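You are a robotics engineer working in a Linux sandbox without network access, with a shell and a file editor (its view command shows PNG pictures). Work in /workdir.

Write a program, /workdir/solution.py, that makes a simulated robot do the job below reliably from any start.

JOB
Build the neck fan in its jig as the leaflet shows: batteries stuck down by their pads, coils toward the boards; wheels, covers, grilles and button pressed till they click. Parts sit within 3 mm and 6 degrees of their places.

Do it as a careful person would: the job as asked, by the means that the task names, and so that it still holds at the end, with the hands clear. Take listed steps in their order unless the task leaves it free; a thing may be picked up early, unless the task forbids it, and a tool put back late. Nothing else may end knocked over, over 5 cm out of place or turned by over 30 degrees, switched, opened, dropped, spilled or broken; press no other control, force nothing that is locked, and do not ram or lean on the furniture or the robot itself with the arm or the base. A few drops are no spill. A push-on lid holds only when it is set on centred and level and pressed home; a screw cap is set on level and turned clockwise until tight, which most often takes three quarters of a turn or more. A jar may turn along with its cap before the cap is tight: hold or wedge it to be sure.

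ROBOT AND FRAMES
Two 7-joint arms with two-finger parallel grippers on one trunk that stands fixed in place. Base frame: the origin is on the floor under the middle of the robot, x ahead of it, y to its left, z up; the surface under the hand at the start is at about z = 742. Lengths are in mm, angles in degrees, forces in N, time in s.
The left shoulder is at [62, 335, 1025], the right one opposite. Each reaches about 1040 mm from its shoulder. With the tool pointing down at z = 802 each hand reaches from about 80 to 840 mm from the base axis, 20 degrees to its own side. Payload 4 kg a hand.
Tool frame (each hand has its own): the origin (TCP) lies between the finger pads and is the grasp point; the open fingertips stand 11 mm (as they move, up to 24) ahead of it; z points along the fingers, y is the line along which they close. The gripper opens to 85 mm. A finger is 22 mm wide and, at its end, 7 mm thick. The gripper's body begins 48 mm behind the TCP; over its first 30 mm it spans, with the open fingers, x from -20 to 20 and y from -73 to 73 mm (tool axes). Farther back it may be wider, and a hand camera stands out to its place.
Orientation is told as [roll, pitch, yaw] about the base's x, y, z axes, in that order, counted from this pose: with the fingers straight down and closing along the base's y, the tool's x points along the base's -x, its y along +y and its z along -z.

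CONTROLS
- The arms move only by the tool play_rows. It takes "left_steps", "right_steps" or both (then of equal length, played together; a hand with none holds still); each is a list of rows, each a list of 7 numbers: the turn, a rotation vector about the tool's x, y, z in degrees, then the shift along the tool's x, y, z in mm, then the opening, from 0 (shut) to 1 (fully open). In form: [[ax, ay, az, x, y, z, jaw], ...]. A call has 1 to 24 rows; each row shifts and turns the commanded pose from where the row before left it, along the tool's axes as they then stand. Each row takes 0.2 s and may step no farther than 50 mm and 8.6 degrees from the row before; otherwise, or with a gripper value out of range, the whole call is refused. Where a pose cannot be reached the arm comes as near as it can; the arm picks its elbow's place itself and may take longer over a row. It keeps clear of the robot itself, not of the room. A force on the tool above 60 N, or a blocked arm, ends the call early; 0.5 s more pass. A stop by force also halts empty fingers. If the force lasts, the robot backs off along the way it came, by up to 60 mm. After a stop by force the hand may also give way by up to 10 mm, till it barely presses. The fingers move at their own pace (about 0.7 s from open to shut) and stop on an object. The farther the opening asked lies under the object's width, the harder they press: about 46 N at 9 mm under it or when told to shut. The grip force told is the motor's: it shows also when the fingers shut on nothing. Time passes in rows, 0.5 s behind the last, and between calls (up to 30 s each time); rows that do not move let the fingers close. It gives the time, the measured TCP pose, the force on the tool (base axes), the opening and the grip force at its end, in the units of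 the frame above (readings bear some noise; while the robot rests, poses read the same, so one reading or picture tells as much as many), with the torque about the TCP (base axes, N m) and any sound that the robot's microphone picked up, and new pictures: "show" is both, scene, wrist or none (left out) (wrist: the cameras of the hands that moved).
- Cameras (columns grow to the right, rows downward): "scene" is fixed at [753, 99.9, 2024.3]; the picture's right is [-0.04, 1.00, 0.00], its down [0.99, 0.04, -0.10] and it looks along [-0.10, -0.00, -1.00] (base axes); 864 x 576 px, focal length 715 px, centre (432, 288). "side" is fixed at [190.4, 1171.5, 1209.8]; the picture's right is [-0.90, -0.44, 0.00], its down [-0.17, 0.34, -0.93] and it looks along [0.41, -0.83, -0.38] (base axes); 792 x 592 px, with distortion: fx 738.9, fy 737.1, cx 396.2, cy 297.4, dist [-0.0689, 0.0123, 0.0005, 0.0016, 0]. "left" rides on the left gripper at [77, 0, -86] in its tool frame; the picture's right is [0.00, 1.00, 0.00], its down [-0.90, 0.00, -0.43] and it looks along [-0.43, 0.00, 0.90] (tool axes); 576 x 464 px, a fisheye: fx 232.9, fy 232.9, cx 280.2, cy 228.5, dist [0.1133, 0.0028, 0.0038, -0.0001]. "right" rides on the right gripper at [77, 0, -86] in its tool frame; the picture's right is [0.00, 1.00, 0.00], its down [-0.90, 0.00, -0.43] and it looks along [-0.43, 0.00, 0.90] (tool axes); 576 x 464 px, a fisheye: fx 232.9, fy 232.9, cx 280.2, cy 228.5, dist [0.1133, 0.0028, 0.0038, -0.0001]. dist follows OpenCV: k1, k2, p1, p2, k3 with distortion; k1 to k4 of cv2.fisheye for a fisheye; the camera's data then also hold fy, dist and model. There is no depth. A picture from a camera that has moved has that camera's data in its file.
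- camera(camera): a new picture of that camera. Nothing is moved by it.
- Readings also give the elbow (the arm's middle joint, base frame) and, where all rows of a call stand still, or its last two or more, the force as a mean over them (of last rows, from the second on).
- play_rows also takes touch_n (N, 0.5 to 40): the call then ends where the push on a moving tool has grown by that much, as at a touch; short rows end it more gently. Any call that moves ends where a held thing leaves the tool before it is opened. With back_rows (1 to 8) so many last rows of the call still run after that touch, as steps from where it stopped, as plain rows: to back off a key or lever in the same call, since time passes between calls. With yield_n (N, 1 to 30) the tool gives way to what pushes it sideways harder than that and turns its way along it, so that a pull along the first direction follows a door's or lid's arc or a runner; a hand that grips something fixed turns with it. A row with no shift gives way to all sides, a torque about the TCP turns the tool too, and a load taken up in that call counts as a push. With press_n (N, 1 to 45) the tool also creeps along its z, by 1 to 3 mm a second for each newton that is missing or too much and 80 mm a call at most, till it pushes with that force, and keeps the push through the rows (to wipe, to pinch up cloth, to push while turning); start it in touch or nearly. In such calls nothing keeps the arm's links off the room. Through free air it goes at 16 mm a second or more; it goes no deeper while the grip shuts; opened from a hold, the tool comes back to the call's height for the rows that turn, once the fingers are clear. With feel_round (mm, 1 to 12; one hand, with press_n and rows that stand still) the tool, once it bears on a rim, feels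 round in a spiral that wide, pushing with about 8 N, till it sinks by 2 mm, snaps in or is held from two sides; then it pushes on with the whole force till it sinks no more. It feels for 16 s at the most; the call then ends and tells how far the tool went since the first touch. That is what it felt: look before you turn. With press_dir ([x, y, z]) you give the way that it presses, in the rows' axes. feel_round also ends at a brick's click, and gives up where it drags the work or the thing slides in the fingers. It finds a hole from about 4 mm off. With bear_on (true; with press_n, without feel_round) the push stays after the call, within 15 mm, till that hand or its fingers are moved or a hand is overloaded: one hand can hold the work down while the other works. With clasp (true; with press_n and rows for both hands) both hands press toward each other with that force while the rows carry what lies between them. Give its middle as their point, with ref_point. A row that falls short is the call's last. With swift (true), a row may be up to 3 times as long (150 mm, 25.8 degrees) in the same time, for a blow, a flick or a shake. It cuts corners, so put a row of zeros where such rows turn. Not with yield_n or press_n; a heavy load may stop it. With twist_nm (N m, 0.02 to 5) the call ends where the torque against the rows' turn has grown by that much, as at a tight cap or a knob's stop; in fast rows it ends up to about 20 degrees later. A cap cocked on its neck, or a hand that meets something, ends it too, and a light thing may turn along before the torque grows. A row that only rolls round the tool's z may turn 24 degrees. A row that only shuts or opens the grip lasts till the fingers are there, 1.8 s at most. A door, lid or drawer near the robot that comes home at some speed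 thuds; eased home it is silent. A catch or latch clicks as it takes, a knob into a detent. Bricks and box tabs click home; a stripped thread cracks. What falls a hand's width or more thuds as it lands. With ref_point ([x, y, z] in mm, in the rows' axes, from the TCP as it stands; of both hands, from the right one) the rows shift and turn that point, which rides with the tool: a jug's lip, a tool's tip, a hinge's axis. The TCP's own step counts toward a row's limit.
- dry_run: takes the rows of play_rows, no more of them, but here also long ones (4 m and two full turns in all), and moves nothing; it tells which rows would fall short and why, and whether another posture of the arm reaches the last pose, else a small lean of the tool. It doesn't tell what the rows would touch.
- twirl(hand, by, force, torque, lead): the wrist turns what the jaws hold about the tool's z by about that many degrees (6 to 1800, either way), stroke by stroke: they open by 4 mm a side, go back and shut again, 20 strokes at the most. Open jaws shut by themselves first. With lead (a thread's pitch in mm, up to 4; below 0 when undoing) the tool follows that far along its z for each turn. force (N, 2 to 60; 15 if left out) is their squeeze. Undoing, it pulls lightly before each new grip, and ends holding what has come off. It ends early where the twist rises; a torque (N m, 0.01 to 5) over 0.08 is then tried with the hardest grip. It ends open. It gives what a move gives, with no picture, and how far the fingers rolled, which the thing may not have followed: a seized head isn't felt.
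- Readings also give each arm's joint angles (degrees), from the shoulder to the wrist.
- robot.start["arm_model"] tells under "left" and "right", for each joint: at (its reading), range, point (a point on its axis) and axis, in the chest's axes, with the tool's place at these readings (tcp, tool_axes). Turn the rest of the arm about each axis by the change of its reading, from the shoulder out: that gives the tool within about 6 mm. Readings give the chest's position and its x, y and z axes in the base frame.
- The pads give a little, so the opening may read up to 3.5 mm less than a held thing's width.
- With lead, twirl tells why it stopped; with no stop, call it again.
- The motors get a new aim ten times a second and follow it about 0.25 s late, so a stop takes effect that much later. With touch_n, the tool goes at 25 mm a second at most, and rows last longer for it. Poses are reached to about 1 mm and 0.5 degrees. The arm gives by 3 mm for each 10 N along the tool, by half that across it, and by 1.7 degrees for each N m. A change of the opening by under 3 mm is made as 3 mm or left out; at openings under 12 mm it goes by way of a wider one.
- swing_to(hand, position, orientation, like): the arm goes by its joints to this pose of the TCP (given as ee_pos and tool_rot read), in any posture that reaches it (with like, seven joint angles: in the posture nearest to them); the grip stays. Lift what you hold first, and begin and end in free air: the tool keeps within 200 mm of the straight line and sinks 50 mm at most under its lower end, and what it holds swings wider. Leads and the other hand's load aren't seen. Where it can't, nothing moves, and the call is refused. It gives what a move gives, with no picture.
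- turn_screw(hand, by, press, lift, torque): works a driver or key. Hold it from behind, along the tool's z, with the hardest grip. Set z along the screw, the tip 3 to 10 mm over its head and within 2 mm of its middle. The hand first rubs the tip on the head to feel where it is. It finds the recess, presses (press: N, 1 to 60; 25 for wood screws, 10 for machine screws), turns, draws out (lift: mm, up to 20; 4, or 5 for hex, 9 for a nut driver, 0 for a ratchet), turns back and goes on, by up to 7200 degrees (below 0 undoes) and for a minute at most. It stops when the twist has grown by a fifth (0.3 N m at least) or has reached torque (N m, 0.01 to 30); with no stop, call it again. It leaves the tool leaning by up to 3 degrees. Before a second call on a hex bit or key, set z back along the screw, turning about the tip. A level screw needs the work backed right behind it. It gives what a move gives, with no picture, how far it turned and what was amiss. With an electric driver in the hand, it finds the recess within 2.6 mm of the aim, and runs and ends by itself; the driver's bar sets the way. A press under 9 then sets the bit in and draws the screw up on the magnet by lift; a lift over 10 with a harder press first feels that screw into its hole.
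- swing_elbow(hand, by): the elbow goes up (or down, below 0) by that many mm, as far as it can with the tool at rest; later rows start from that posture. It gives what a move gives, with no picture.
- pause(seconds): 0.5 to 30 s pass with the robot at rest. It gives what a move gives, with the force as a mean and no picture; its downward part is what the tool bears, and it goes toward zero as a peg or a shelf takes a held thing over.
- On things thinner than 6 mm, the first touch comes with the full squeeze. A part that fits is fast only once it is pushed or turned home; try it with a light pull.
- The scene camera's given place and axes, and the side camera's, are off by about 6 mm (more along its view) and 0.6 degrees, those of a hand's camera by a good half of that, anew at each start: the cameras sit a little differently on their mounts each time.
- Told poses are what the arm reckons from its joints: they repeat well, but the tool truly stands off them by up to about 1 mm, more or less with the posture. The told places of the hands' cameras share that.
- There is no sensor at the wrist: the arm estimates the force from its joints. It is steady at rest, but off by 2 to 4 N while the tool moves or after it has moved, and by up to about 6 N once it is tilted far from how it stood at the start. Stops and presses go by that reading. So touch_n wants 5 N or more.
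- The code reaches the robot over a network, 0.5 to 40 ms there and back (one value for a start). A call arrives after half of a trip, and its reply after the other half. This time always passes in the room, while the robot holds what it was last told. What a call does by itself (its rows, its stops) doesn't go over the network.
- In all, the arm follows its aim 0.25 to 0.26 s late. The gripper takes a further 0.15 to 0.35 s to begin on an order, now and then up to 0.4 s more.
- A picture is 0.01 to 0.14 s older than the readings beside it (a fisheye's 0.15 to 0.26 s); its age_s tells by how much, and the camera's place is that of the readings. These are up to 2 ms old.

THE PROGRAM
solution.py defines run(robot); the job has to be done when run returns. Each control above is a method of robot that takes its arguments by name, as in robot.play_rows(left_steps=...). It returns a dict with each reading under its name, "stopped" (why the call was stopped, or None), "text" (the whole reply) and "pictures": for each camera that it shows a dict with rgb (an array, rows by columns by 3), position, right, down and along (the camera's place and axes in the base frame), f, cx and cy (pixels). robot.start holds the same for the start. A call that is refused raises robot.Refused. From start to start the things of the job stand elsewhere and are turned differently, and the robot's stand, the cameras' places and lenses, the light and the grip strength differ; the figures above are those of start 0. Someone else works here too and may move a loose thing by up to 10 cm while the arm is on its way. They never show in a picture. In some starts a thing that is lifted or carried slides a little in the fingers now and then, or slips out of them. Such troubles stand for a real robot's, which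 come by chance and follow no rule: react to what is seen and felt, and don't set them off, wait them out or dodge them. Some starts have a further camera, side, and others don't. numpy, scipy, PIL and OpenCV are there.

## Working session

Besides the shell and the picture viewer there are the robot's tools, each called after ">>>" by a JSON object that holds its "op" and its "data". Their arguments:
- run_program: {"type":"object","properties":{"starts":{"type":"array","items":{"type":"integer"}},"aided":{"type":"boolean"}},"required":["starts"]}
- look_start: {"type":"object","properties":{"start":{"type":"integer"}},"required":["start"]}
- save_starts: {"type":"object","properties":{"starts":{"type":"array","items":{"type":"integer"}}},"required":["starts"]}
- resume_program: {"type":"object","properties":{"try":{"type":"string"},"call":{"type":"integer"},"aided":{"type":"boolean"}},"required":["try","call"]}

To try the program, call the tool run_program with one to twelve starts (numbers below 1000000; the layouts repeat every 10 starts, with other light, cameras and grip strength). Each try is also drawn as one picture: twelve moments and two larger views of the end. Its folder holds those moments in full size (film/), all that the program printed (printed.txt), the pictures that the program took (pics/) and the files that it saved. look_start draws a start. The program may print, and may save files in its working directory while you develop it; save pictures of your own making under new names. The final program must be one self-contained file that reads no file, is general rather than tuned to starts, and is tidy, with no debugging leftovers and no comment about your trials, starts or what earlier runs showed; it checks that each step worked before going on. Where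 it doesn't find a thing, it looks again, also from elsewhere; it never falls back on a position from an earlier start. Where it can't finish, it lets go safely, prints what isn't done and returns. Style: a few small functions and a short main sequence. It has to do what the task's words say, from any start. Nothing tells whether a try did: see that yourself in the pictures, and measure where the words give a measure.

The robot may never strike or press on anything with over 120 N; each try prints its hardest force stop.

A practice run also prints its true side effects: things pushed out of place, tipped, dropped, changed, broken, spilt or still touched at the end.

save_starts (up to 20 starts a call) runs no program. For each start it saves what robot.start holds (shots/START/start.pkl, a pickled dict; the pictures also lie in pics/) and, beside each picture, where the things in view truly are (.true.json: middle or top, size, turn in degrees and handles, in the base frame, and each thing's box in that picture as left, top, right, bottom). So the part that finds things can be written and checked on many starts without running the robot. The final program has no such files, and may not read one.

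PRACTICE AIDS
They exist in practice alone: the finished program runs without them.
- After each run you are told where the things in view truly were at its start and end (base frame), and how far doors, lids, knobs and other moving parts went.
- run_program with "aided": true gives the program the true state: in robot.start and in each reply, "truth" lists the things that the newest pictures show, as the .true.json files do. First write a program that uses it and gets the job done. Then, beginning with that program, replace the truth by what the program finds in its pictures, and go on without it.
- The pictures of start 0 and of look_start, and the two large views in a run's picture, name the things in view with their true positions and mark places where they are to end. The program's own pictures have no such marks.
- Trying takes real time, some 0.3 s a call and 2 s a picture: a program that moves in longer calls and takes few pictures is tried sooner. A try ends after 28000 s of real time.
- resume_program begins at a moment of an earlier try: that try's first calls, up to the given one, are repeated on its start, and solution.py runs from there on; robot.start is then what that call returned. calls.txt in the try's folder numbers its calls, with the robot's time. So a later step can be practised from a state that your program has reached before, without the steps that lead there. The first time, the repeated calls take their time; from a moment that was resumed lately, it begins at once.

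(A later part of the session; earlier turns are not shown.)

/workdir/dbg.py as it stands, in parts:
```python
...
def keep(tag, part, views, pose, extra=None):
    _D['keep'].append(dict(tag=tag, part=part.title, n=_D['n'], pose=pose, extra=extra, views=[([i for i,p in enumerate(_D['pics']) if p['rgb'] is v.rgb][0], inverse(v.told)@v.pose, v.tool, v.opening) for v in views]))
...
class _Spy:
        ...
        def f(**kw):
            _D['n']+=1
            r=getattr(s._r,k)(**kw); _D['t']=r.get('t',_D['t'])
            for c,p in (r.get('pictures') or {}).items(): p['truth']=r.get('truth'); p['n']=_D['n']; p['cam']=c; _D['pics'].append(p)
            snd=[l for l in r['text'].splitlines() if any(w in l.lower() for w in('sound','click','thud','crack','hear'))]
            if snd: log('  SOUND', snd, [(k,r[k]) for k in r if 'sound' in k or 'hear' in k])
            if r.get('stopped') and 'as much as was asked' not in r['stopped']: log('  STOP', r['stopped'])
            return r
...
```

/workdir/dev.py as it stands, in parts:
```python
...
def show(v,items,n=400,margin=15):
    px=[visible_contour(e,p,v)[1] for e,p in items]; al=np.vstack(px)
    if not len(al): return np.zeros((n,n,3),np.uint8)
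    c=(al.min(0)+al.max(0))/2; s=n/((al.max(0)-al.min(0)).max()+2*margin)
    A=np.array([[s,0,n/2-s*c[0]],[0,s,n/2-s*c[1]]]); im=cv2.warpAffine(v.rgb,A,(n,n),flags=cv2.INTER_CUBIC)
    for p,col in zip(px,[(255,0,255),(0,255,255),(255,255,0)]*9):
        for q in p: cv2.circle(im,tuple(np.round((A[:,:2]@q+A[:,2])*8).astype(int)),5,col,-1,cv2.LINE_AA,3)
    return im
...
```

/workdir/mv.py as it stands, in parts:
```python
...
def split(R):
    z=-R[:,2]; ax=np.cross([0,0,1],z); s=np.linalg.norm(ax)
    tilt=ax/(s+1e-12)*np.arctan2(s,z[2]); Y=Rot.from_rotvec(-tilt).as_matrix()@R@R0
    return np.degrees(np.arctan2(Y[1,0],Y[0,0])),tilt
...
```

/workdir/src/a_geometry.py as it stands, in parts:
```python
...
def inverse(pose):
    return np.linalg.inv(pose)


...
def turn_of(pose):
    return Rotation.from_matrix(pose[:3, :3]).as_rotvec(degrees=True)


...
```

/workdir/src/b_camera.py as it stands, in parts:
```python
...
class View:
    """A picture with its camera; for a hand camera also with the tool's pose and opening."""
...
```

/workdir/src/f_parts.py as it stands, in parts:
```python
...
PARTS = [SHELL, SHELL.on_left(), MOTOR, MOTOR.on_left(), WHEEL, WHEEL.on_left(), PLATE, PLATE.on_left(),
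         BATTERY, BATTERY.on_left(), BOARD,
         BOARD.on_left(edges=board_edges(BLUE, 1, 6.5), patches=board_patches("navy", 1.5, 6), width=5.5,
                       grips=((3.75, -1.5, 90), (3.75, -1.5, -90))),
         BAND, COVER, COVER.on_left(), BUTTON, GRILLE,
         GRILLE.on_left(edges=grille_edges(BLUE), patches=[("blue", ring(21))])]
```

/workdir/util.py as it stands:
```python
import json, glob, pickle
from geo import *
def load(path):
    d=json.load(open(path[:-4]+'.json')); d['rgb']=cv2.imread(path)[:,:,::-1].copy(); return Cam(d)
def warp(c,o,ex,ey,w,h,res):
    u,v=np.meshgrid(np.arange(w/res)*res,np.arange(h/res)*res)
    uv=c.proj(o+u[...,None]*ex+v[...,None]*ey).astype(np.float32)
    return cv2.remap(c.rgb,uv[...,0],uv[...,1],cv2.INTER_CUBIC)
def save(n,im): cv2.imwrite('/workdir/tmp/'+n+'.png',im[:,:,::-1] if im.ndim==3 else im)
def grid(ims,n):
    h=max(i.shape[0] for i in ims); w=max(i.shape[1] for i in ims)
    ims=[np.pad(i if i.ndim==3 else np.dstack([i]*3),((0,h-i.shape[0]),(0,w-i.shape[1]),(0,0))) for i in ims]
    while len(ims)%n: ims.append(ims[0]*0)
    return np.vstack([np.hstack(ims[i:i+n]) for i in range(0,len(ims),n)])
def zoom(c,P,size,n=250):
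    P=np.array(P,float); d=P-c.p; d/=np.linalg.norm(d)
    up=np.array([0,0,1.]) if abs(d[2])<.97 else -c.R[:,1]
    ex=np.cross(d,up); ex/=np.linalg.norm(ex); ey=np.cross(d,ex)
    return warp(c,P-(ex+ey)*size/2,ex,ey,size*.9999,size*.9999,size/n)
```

>>> {"op": "run_program", "data": {"starts": [17], "aided": true}}

```text
start 17: the program ran to its end; ended at 1298 s after 849 calls; force stops 0; side effects: none; picture: runs/008_start17/film.png
truly, at the start (base frame, mm): left bare shell middle [560.0, 189.0, 744.0], turned 100.0 degrees; blower motor middle [493.0, 486.0, 740.0], turned -47.0 degrees; window plate middle [641.0, 476.0, 738.0], turned 3.0 degrees; padded battery middle [466.0, -243.0, 743.0], turned -165.0 degrees; charging board middle [523.0, 422.0, 738.0], turned 10.0 degrees; right bare shell middle [499.0, -471.0, 744.0], turned -143.0 degrees; blower motor middle [825.0, -302.0, 740.0], turned 23.0 degrees; window plate middle [565.0, -323.0, 738.0], turned -100.0 degrees; padded battery middle [806.0, -484.0, 743.0], turned 108.0 degrees; control board middle [688.0, -434.0, 738.0], turned 110.0 degrees; neck band middle [905.0, 474.0, 739.0], turned -133.0 degrees; blower wheel middle [728.0, 276.0, 739.0], turned 109.0 degrees; left shell cover middle [580.0, 324.0, 741.0], turned -69.0 degrees; blue intake grille middle [765.0, 422.0, 738.0], turned -68.0 degrees; blower wheel middle [419.0, 48.0, 739.0], turned 110.0 degrees; right shell cover middle [702.0, -204.0, 742.0], turned 157.0 degrees
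truly, at the end (base frame, mm): left bare shell middle [620.0, 85.0, 756.0], turned -89.0 degrees; blower motor middle [550.0, 89.0, 754.0], turned -60.0 degrees; window plate middle [556.0, -63.0, 769.0], turned 2.0 degrees; padded battery middle [466.0, -243.0, 743.0], turned -165.0 degrees; charging board middle [523.0, 422.0, 738.0], turned 10.0 degrees; right bare shell middle [625.0, -55.0, 756.0], turned -88.0 degrees; blower motor middle [555.0, -63.0, 754.0], turned 14.0 degrees; window plate middle [555.0, 32.0, 750.0], turned 101.0 degrees; padded battery middle [806.0, -484.0, 743.0], turned 108.0 degrees; control board middle [688.0, -434.0, 738.0], turned 110.0 degrees; neck band middle [905.0, 474.0, 739.0], turned -133.0 degrees; blower wheel middle [550.0, 89.0, 757.0], turned 110.0 degrees; left shell cover middle [580.0, 324.0, 741.0], turned -69.0 degrees; blue intake grille middle [765.0, 422.0, 738.0], turned -68.0 degrees; blower wheel middle [555.0, -63.0, 757.0], turned 71.0 degrees; right shell cover middle [702.0, -204.0, 742.0], turned 157.0 degrees
right shell: the fingers missed the right shell
left wheel: the fingers missed the left wheel
left wheel: the fingers missed the left wheel
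right window plate: stopped in row 13 (right hand): the held thing left the tool; the commanded pose is now the measured one
Stopped: the left window plate is nowhere to be seen the right way up.
Not done: left window plate, right battery, left battery, right board, left board, neck band, right cover, left cover, right button, right grille, left grille
```

```bash
cd /workdir; cut -c1-200 runs/008_start17/out.txt | head -150
```

```text
[18 46s] cal left [636.15  16.42 745.37  -0.    -0.     1.72] [-1.28  2.33 -0.24] [ 0.15  0.55 -0.51] 0.8
[37 85s] cal right [635.82  16.21 745.95  -0.    -0.     1.4 ] [-3.71  3.72  3.47] [ 0.01 -0.01 -0.53] 0.83
[39 88s] leaflet [176.18 -14.39 -12.     0.    -0.     2.92] [np.float64(0.4980047958008055), np.float64(0.538159696344685), np.float64(0.8533333333333334), np.float64(0.5883249186873895), np.float64(
[42 94s]    spots right battery [(0.64, 806.0, -486.0), (0.62, 466.0, -242.0), (0.44, 814.0, -508.0), (0.44, 488.0, -236.0), (0.44, 444.0, -248.0), (0.41, 798.0, -464.0)]
[44 102s]    spots right battery [(0.78, 806.0, -486.0), (0.51, 813.0, -508.0), (0.5, 800.0, -464.0), (0.28, 821.0, -528.0), (0.28, 790.0, -445.0), (0.22, 784.0, -480.0)]
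[48 108s]   seen right battery right [ 806.39 -485.91    1.9     0.     -0.    107.56] 0.89
[48 108s]    coil 18.84 0.0
[50 112s]    spots right battery [(0.84, 468.0, -242.0), (0.51, 447.0, -248.0), (0.51, 490.0, -236.0), (0.28, 426.0, -256.0), (0.27, 512.0, -231.0), (0.22, 485.0, -258.0)]
[54 120s]   seen right battery right [ 467.71 -241.96    0.56   -0.     -0.     15.57] 1.0
[54 120s]    coil 0.0 21.17
[54 120s] PART right shell
[56 124s]    spots right shell [(0.32, 666.0, 346.0), (0.28, 444.0, -436.0), (0.28, 458.0, -414.0), (0.26, 706.0, -142.0), (0.25, 670.0, -286.0), (0.25, 730.0, -122.0)]
[58 135s]    spots right shell [(0.32, 664.0, 349.0), (0.21, 646.0, 202.0), (0.16, 627.0, 221.0), (0.12, 609.0, 203.0)]
[62 145s]   seen right shell left [ 659.31  350.89   -4.44   -0.     -0.   -164.51] 0.07
[64 147s]    spots right shell [(0.25, 645.0, 208.0), (0.22, 674.0, 345.0), (0.14, 591.0, 213.0), (0.12, 615.0, 195.0), (0.12, 646.0, 179.0), (0.12, 539.0, 301.0)]
[68 156s]   seen right shell left [ 649.92  209.04   35.53    0.      0.   -149.82] 0.09
[71 165s]    spots right shell [(0.48, 450.0, -414.0), (0.29, 438.0, -434.0), (0.21, 468.0, -401.0), (0.16, 442.0, -393.0), (0.11, 551.0, -342.0)]
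[75 174s]   seen right shell right [ 452.88 -419.01    0.28    0.     -0.    -53.17] 0.99
[75 174s]   grasp right turn 0 cost 0.93 0.93 [-17.5  447.77 761.52  -0.    -0.   -35.67]
[77 176s]   last look [-0.08 -0.87 -0.35  0.   -0.   -0.19] 0.99
[89 187s]   grip 43.2 0.0 [-0.05  0.4   0.57 -0.1  -0.5  -0.16] [-1.1  0.1  0.3]
[90 188s]   TROUBLE the fingers missed the right shell
[92 190s]    spots right shell [(0.21, 561.0, -321.0)]
[94 195s]    spots right shell [(0.36, 518.0, -371.0), (0.29, 513.0, -400.0), (0.19, 541.0, -369.0), (0.17, 666.0, -276.0), (0.17, 565.0, -315.0), (0.13, 568.0, -338.0)]
[98 204s]   seen right shell right [ 520.99 -376.73    0.1     0.     -0.    -55.65] 0.99
[98 204s]   grasp right turn 0 cost 0.83 0.83 [-10.77 502.   761.35  -0.    -0.   -44.88]
[100 206s]   last look [-1.19 -1.39 -0.95  0.    0.   -0.01] 0.99
[112 218s]   grip 49.9 26.0 [-0.15 -0.67 -1.2  -0.    0.2   0.05] [-2.2 -0.8  3.4]
[115 222s]   held [-3.   -1.02  1.24  0.07 -3.75  1.   -0.01] 0.63
[117 224s]   held [-3.04 -0.96  1.13  0.06 -3.82  0.95 -0.02] 0.63
[117 224s]   held [-3.28 -0.64  2.53  0.26 -3.2   0.83 -0.01] 0.62
[117 224s]   base [ 0.68 -0.45  0.09 -0.   -0.    0.24] 0.52
[129 234s]   lower [0. 0.] False [0.55 0.75 0.48] [0.27 0.31 0.43] [-2.2  0.7  3.6]
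[131 237s]   clicked False
[137 245s]   CHECK right shell [ 0.86 -2.44  0.18  0.   -0.    1.14] 0.93 [-81.14 -77.44   0.18   0.    -0.     1.14]
[137 245s] PART left shell
[140 253s]    spots left shell [(0.51, 630.0, 196.0), (0.3, 680.0, -292.0), (0.29, 516.0, 330.0), (0.27, 600.0, -54.0), (0.25, 620.0, 176.0), (0.25, 522.0, 286.0)]
[142 264s]    spots left shell [(0.5, 634.0, 196.0), (0.23, 629.0, 221.0), (0.2, 620.0, 177.0), (0.19, 548.0, 315.0), (0.18, 494.0, 185.0), (0.16, 553.0, 183.0)]
[146 274s]   seen left shell left [ 628.82  196.2     0.98    0.     -0.   -170.11] 0.98
[146 274s]   grasp left turn None cost 40.11 130.38 [-15.65 532.4  758.23  -0.    -0.    25.54]
[150 285s]   last look [ 0.05  0.57 -0.57 -0.    0.    0.11] 1.0
[162 297s]   grip 49.6 26.6 [-0.01  0.43 -1.04  0.3   0.2  -0.2 ] [ 0.7 -0.7 -0.7]
[165 303s]   set down [ 432.56 -116.45  733.95    0.      0.    130.41] [0.35 0.23 1.56] [ 32.4  53.4 -31.1  89.   34.6  47.5 -27.6]
[171 318s]    spots left shell [(0.48, 436.0, -122.0), (0.23, 412.0, -127.0), (0.23, 451.0, -102.0), (0.16, 459.0, -127.0)]
[175 327s]   seen left shell right [ 433.38 -116.76    0.07   -0.     -0.    130.09] 1.0
[175 327s]   grasp right turn 0 cost 3.27 3.27 [ 37.34 423.46 761.32   0.     0.    92.75]
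[178 333s]   last look [-0.66 -0.44 -0.14 -0.   -0.   -0.05] 0.99
[188 343s]   grip 49.9 25.9 [ 0.11 -0.4  -0.52 -0.2  -0.6   0.03] [-2.5  0.5  3.4]
[191 350s]   held [ 0.17  1.82  1.22  0.08 -2.69 -1.08 -0.03] 0.63
[193 351s]   held [ 0.34  1.74  1.18  0.08 -2.87 -1.1  -0.02] 0.61
[193 351s]   held [ 0.2   1.56  2.45  0.08 -2.17 -0.99 -0.01] 0.6
[193 351s]   base [-0.96 -0.58 -0.7   0.   -0.    0.04] 0.66
[205 361s]   lower [0. 0.] False [ 0.17 -0.32 -0.97] [-0.05  0.47 -0.06] [-1.1 -0.5  3. ]
[207 364s]   clicked False
[213 372s]   CHECK left shell [-0.2   0.78  0.44  0.    0.   -0.52] 0.99 [-82.2   75.78   0.44   0.     0.    -0.52]
[213 372s] PART right motor
[216 380s]    spots right motor [(0.87, 492.0, 488.0), (0.86, 826.0, -302.0), (0.75, 572.0, -14.0), (0.58, 512.0, 126.0), (0.57, 520.0, 428.0), (0.54, 516.0, -100.0)]
[218 386s]    spots right motor [(0.91, 826.0, -302.0), (0.3, 695.0, -301.0), (0.22, 695.0, -278.0), (0.11, 703.0, -380.0), (0.11, 735.0, -186.0)]
[222 393s]   seen right motor right [ 825.63 -302.05   -0.99    0.     -0.      0.  ] 0.73
[222 393s]   grasp right turn None cost 58.68 58.68 [  2.06 764.33 762.13   3.58 -15.59  12.94]
[227 404s]   last look [ 1.95 -1.19  0.04 -0.    0.   -0.  ] 0.72
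[239 415s]   grip 13.6 35.5 [ 0.    0.13  0.7  -0.2   0.3   0.  ] [-1.9  1.1 -1.4]
[242 422s]   set down [440.   -28.   733.95   0.     0.    23.48] [ 0.51 -0.7  -1.54] [ 31.8  40.7  -9.  115.4  33.8  10.1 -32. ]
[246 426s]    spots right motor [(0.91, 439.0, -30.0), (0.45, 521.0, -101.0), (0.38, 522.0, -10.0), (0.34, 566.0, -97.0), (0.29, 520.0, 20.0), (0.29, 566.0, -41.0)]
[250 433s]   seen right motor right [438.83 -29.46  -1.3    0.    -0.     0.  ] 0.72
[250 433s]   grasp right turn -45 cost 0.25 0.25 [ 38.43 483.56 760.23  -0.    -0.     6.57]
[252 436s]   last look [ 0.25  1.35  0.   -0.    0.    0.  ] 0.72
[264 446s]   grip 13.9 36.4 [ 0.09 -0.07  0.43  0.1  -0.5  -0.1 ] [-2.9  1.1 -0.3]
[267 450s]   held [-1.12  0.79  0.13 -0.    1.13  0.   -0.16] 0.63
[269 451s]   held [-1.1   0.37 -0.01  0.01  0.12 -0.   -0.03] 0.43
[269 451s]   held [-1.14  0.71  0.17 -0.03  0.77  0.   -0.17] 0.51
[269 451s]   base [-0.03 -0.08 -1.66 -0.   -0.   -0.25] 0.92
[281 462s]   lower [0. 0.] False [0.64 0.12 0.49] [-0.22 -0.07  0.01] [-2.2 -0.2  4.2]
[283 464s]   clicked False
[289 472s]   CHECK right motor [ 0.78  0.62 -1.01 -0.    0.   -0.  ] 0.77 [-80.38 -76.8    1.17   0.     0.     1.14]
[289 472s] PART left motor
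[292 480s]    spots left motor [(0.87, 492.0, 488.0), (0.73, 574.0, -16.0), (0.63, 512.0, 126.0), (0.6, 522.0, 426.0), (0.58, 516.0, -100.0), (0.52, 518.0, 38.0)]
[294 484s]    spots left motor [(0.9, 492.0, 487.0), (0.49, 522.0, 425.0), (0.24, 579.0, 359.0), (0.23, 605.0, 366.0)]
[298 490s]   seen left motor left [492.5  487.12   0.15  -0.    -0.    -0.  ] 0.72
[298 490s]   grasp left turn 345 cost 0.31 0.31 [ 19.97 460.15 761.68  -0.    -0.    -4.97]
[300 493s]   last look [ 0.03 -0.47 -0.01 -0.    0.   -0.  ] 0.72
[312 503s]   grip 13.9 34.5 [-0.62  1.03 -0.23 -0.1  -0.4  -0.3 ] [ 0.4 -1.5 -0.7]
[315 508s]   held [ 1.68 -0.58  0.33 -0.02  0.7  -0.   -0.18] 0.66
[317 510s]   held [ 0.99 -1.08  0.19  0.   -0.08 -0.   -0.09] 0.44
[317 510s]   held [ 1.21 -0.97  0.41 -0.01  0.56  0.   -0.23] 0.57
[317 510s]   base [ 0.07  0.34 -0.39  0.   -0.    0.23] 0.85
[329 522s]   lower [0. 0.] True [-0.21 -0.25  0.59] [0.29 0.25 0.07] [ 0.6 -0.7  0.8]
[331 524s]   clicked False
[337 532s]   CHECK left motor [-0.92 -0.39  0.54 -0.   -0.   -0.  ] 0.77 [-83.12  75.4    2.97   0.     0.    -0.52]
[337 532s] PART right wheel
[340 540s]    spots right wheel [(0.77, 418.0, 48.0), (0.73, 728.0, 278.0), (0.2, 440.0, 48.0), (0.19, 726.0, 256.0), (0.19, 706.0, 276.0), (0.18, 396.0, 48.0)]
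[342 545s]    spots right wheel [(0.84, 419.0, 49.0), (0.19, 403.0, 65.0), (0.18, 398.0, 42.0), (0.18, 426.0, 70.0), (0.18, 426.0, 28.0), (0.17, 441.0, 52.0)]
[346 551s]   seen right wheel left [418.81  48.75   1.66  -0.     0.     0.  ] 0.9
[346 551s]   grasp right turn -45 cost 0.19 0.19 [ 46.55 521.72 766.3   -0.     0.    -1.55]
[357 574s]   last look [ 0.61  0.84  0.14 -0.    0.    0.  ] 0.94
[369 584s]   grip 40.0 34.6 [ 0.28  0.39 -0.55 -0.2   0.3  -0.1 ] [-3.1  1.3  1.6]
[372 588s]   held [-0.81  0.62  0.23  0.05 -0.01  0.   -0.05] 0.72
[374 589s]   held [-0.99  0.07  0.17  0.07  0.1  -0.   -0.01] 0.8
[374 589s]   held [-1.02  0.34  0.34  0.09 -0.04  0.   -0.03] 0.75
[374 589s]   base [ 0.08  1.27 -0.34  0.    0.   -0.01] 0.76
[386 598s]   lower [0. 0.] False [-0.5   0.21  8.48] [-0.01 -0.06  0.27] [-3.1  0.   0.1]
[395 607s]   press [ 0.2  -0.11  1.33] [-3.7 -0.2  1.1]
[396 608s]   press [-0.2  -0.01  1.13] [-3.4  0.2  6. ]
[397 610s]   press [0.   0.09 1.03] [-3.9 -0.8 12.1]
[398 611s]   SOUND ['heard: snap'] [('heard', 'snap')]
[398 611s]   press [ 0.1  -0.11 -0.47] [-5.1 -1.3 15.7]
[399 612s]   press [ 0.    0.09 -0.57] [-5.7 -2.1 22.2]
[400 613s]   press [ 0.    0.19 -0.57] [-6.1 -2.9 28.4]
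[401 614s]   press [ 0.    0.19 -0.67] [-6.8 -2.5 34.1]
[402 615s]   press [ 0.    0.29 -0.67] [-6.8 -2.9 38.5]
[403 616s]   press [-0.1   0.29 -0.67] [-6.2 -3.2 44.3]
[404 617s]   press [-0.2   0.29 -0.67] [-6.5 -2.8 48.5]
[405 618s]   press [-0.2   0.39 -0.67] [-6.3 -3.1 51.4]
[407 622s]   clicked False
[413 630s]   CHECK right wheel [-1.72  0.89  0.64 -0.    0.   -0.  ] 0.92 [-82.88 -76.58   5.82   0.     0.     1.14]
[413 630s] PART left wheel
[416 636s]    spots left wheel [(0.73, 728.0, 278.0), (0.33, 544.0, -64.0), (0.25, 566.0, -64.0), (0.2, 554.0, -44.0), (0.19, 728.0, 256.0), (0.19, 706.0, 276.0)]
[418 641s]    spots left wheel [(0.85, 727.0, 277.0), (0.18, 720.0, 298.0), (0.18, 743.0, 293.0), (0.18, 743.0, 261.0), (0.18, 720.0, 256.0), (0.18, 705.0, 280.0)]
[422 648s]   seen left wheel left [727.77 276.94   2.78  -0.    -0.    -0.  ] 0.9
[422 648s]   grasp left turn 0 cost 1.15 1.15 [ -4.54 669.87 767.43  -0.    -0.     4.54]
[424 651s]   last look [ 0.97 -0.67 -0.07  0.   -0.   -0.  ] 0.93
[436 662s]   grip 32.5 0.0 [ 0.07  0.07 -1.54 -0.2   0.4   0.1 ] [-0.4 -1.7  1.8]
[437 664s]   TROUBLE the fingers missed the left wheel
[439 665s]    spots left wheel [(0.85, 727.0, 275.0), (0.19, 719.0, 296.0), (0.18, 705.0, 278.0), (0.18, 741.0, 291.0), (0.18, 748.0, 268.0), (0.18, 719.0, 254.0)]
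[443 672s]   seen left wheel left [727.33 275.36   1.95  -0.    -0.     0.  ] 0.88
[443 672s]   grasp left turn 0 cost 1.15 1.15 [ -4.68 669.56 766.59  -0.    -0.     4.68]
[445 674s]   last look [ 2.19 -0.22  0.11  0.    0.    0.  ] 0.92
[456 684s]   grip 32.5 0.5 [ 0.48 -0.36 -2.   -0.4  -0.   -0.1 ] [ 1.8 -1.2  2.4]
[457 685s]   TROUBLE the fingers missed the left wheel
[459 687s]    spots left wheel [(0.84, 727.0, 273.0), (0.19, 712.0, 258.0), (0.18, 735.0, 252.0), (0.18, 707.0, 281.0), (0.18, 748.0, 281.0), (0.17, 724.0, 295.0)]
[463 693s]   seen left wheel left [727.89 272.82   1.67  -0.    -0.    -0.  ] 0.89
[463 693s]   grasp left turn 0 cost 1.16 1.16 [ -4.89 670.33 766.32  -0.    -0.     4.89]
[465 697s]   last look [ 0.85 -0.37 -0.03  0.   -0.    0.  ] 0.91
[477 708s]   grip 38.9 26.1 [-0.04  0.34 -0.11  0.   -0.   -0.  ] [ 1.7 -1.1 -1. ]
[480 712s]   held [ 0.16 -0.54  0.52 -0.01  0.67  0.   -0.1 ] 0.68
[482 714s]   held [ 0.22 -0.44  0.27 -0.01  1.12  0.   -0.06] 0.68
[482 714s]   held [ 0.06 -0.5   0.59 -0.03  0.74  0.   -0.09] 0.68
[482 714s]   base [-1.05 -0.95 -0.49 -0.   -0.    0.52] 0.88
[494 723s]   lower [0. 0.] False [0.39 0.56 8.6 ] [-0.23  0.05 -0.31] [ 0.8 -1.4  0.1]
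[503 732s]   press [0.08 0.59 1.16] [-0.8 -0.7  1.2]
[504 733s]   press [0.18 0.09 0.96] [-1.2  1.1  7.9]
[505 734s]   press [0.38 0.09 0.86] [-1.4  1.2 13.9]
[506 735s]   SOUND ['heard: snap'] [('heard', 'snap')]
[506 735s]   press [ 0.38 -0.01 -0.04] [-2.8  2.2 18.5]
[507 736s]   press [ 0.28 -0.01 -0.04] [-3.2  2.9 23.7]
[508 737s]   press [ 0.28 -0.01 -0.04] [-4.8  3.2 30.5]
[509 738s]   press [ 0.18  0.09 -0.04] [-5.   3.4 36.8]
[510 739s]   press [ 0.08  0.09 -0.04] [-4.9  3.5 42.9]
[511 740s]   press [ 0.18  0.09 -0.14] [-7.   4.7 49.9]
[512 741s]   press [ 0.08  0.09 -0.14] [-5.   3.6 51.1]
```

```bash
cd /workdir && cut -c1-200 runs/008_start17/out.txt | tail -n +151 | grep -v spots | head -50; tail -1 runs/008_start17/out.txt; ls runs/008_start17/pics | tail -4;  ls runs/008_start17/pics | head -14
```

```text
[514 745s]   clicked False
[520 753s]   CHECK left wheel [-2.23  0.09  1.57 -0.   -0.   -0.  ] 1.0 [-84.43  75.89   7.01  -0.     0.    -0.52]
[520 753s] PART right window plate
[529 772s]   seen right window plate right [ 565.58 -322.75    0.46    0.     -0.     -9.46] 1.0
[529 772s]   grasp right turn 0 cost 0.12 0.12 [  0.82 505.63 761.99   0.    -0.     4.71]
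[531 775s]   last look [-0.25 -0.49 -0.18  0.   -0.   -0.05] 0.98
[543 785s]   grip 13.3 34.1 [-0.36  0.07 -0.08 -0.3   0.4   0.29] [-2.6  0.4  0.5]
[545 789s]   STOP stopped in row 13 (right hand): the held thing left the tool; the commanded pose is now the measured one
[547 791s]   TROUBLE stopped in row 13 (right hand): the held thing left the tool; the commanded pose is now the measured one
[559 816s]   seen right window plate left [866.04 442.53   5.19  -0.     0.    20.08] 0.09
[567 831s]   seen right window plate left [640.03 476.58   0.6   -0.    -0.     3.52] 1.0
[567 831s]   grasp left turn -360 cost 1.06 1.06 [ 14.18 598.26 762.14  -0.    -0.   -25.66]
[569 833s]   last look [ 3.37 -0.86 -0.44 -0.   -0.   -0.09] 0.98
[581 843s]   grip 13.3 33.0 [-0.61 -0.25 -0.2   0.    0.2  -0.07] [ 0.6 -2.1  0.2]
[584 848s]   held [-2.54 -0.37  0.14  0.02 -0.09 -0.17 -0.07] 0.66
[586 850s]   held [-2.47 -0.24  0.03 -0.01 -0.05 -0.03 -0.02] 0.82
[586 850s]   held [-2.57 -0.29  0.21  0.   -0.15  0.09 -0.06] 0.73
[586 850s]   base [-1.24  1.55  1.71  0.   -0.01 -0.55] 0.66
[598 859s]   lower [0. 0.] False [-0.13 -0.54  0.13] [ 0.16 -0.18 -0.19] [-1.2 -0.5  4.3]
[600 861s]   clicked False
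[606 869s]   CHECK right window plate [-1.48  1.58  2.24 -0.    0.   -0.42] 0.94 [-82.65 -75.89  20.43  -0.     0.     0.71]
[606 869s] PART left window plate
[615 889s]   seen left window plate left [935.32 516.9    6.85   0.     0.    28.68] 0.09
[623 902s]   seen left window plate left [927.84 476.28   1.13   0.     0.    -9.27] 0.05
[629 912s]   seen left window plate left [936.59 516.18   0.68   0.    -0.    33.15] 0.07
[635 922s]   seen left window plate left [934.92 489.04   2.84   0.     0.    46.62] 0.05
[635 922s]   seen left window plate left [896.34 446.53   6.04   0.    -0.    -1.92] 0.05
[641 931s]   seen left window plate left [934.73 516.24   7.04   0.    -0.    31.34] 0.07
[651 952s]   seen left window plate right [ 743.7  -120.65   13.31   -0.      0.     84.3 ] 0.12
[651 952s]   seen left window plate right [ 721.14 -123.03   52.19    0.     -0.     14.35] 0.09
[657 962s]   seen left window plate right [ 669.88 -301.26   10.32    0.      0.      8.97] 0.11
[666 982s]   seen left window plate left [937.75 517.29  -2.77   0.    -0.    34.64] 0.07
[672 991s]   seen left window plate left [918.05 457.27   0.74   0.     0.    -4.  ] 0.03
[678 1001s]   seen left window plate left [672.9  332.66   8.32  -0.    -0.    82.67] 0.06
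[684 1011s]   seen left window plate left [499.06 288.15   7.29  -0.    -0.    64.72] 0.06
[684 1011s]   seen left window plate left [534.27 289.39  13.29   0.     0.    11.85] 0.07
[684 1011s]   seen left window plate left [491.42 308.79   3.8   -0.    -0.     2.46] 0.04
[692 1025s]   seen left window plate left [919.03 462.58   6.42   0.     0.    21.79] 0.05
[698 1035s]   seen left window plate left [932.9  514.74  10.58  -0.     0.    32.15] 0.08
[706 1050s]   seen left window plate left [935.88 516.34   2.92   0.    -0.    34.07] 0.06
[714 1065s]   seen left window plate left [671.   333.62  10.78   0.    -0.    83.13] 0.07
[714 1065s]   seen left window plate left [674.74 355.86  10.02  -0.    -0.   -14.06] 0.08
[720 1075s]   seen left window plate left [501.33 286.19   6.53   0.    -0.    72.58] 0.05
[720 1075s]   seen left window plate left [489.67 308.72  -0.24   0.    -0.    70.38] 0.06
[720 1075s]   seen left window plate left [532.09 288.47  10.9    0.     0.     8.14] 0.05
[728 1086s]   seen left window plate left [492.74 297.99  -3.71  -0.     0.    71.6 ] 0.05
[728 1086s]   seen left window plate left [495.93 316.89  -7.49  -0.     0.     5.67] 0.05
[736 1098s]   seen left window plate left [526.61 113.15  14.96  -0.     0.     1.11] 0.21
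[742 1107s]   seen left window plate left [574.37  34.1   20.83  -0.    -0.    89.01] 0.14
[748 1118s]   seen left window plate left [527.35 113.64  18.19  -0.    -0.     4.73] 0.18
[849 1298s] END real 846 cpu 75 pics 248
901_right.json
901_right.png
903_right.json
903_right.png
000_left.json
000_left.png
000_right.json
000_right.png
000_scene.json
000_scene.png
000_side.json
000_side.png
005_scene.json
005_scene.png
009_left.json
009_left.png
012_left.json
012_left.png
```

```bash
cd /workdir && cat >> dev.py <<'E'
class Run:
    def __init__(s,name):
        s.dir=sorted(glob.glob('/workdir/runs/'+name))[-1]; D=pickle.load(open(s.dir+'/keep.pkl','rb')); s.keep,s.pics=D['keep'],D['pics']
        s.files=sorted([f for f in glob.glob(s.dir+'/pics/*.png') if not f.split('/')[-1].startswith('000_')],key=lambda f:int(f.split('/')[-1].split('_')[0]))[-len(s.pics):]
        assert len(s.files)==len(s.pics),(len(s.files),len(s.pics))
    def pic(s,i): return dict(s.pics[i],rgb=cv2.imread(s.files[i])[:,:,::-1].copy())
    def views(s,k): return [View(s.pic(i),m,t,o) for i,m,t,o in k['views']]
    def get(s,tag,part=''): return [k for k in s.keep if k['tag']==tag and part in k['part']]
PT={p.title:p for p in PARTS}
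def label(im,t): im=np.ascontiguousarray(im); cv2.putText(im,t,(3,14),0,.45,(255,255,0),1); return im
def showk(r,k,n=400,which=slice(None)):
    e=k['extra'] if k['tag']=='base' else PT[k['part']].edges
    return [label(show(v,[(e,k['pose'] if k['tag']!='held' else v.tool@inverse(k['views'][0][2])@k['pose'])],n),f"{k['tag']} {k['part']} {k['n']}") for v in r.views(k)[which]]
E
cat > tmp/q8.py <<'E'
import sys; sys.path.insert(0,'/workdir')
from dev import *
r=Run('008_*'); ims=[]
for k in r.get('held'):
    if len(k['views'])==2 and k['part'] in('right shell','left shell','right motor','right wheel','right window plate'): ims+=showk(r,k,430)
k=r.get('base','right shell')[0]; ims+=showk(r,k,430)
save('a',grid(ims,4))
for h in('left','right'):
    A=[inverse(v.tool)@v.told for k in r.keep[:60] for v,kv in zip(r.views(k),k['views']) if r.pics[kv[0]]['cam']==h]
    B=np.array([np.r_[a[:3,3],turn_of(inverse(A[0])@a)] for a in A]); print(h,B.mean(0),B.std(0))
print([p['age_s'] for p in r.pics[:10]])
E
python3 tmp/q8.py; sed -n 1,12p runs/008_start17/calls.txt; tail -2 runs/008_start17/calls.txt
```

```text
left [ 77.81  -0.89 -87.08  -0.02  -0.02   0.02] [0.19 0.17 0.13 0.05 0.03 0.03]
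right [ 77.46  -0.89 -87.08   0.    -0.03  -0.02] [0.13 0.18 0.13 0.05 0.04 0.03]
[0.042, 0.205, 0.208, 0.203, 0.197, 0.225, 0.208, 0.163, 0.166, 0.183]
1 8.0 s swing_to
2 15.5 s swing_to
3 15.5 s camera
4 21.1 s play_rows
5 22.0 s play_rows
6 22.0 s camera
7 26.1 s play_rows
8 26.1 s camera
9 29.1 s play_rows
10 29.1 s camera
11 32.4 s play_rows
12 32.4 s camera
848 1294.9 s camera
849 1298.4 s play_rows
```

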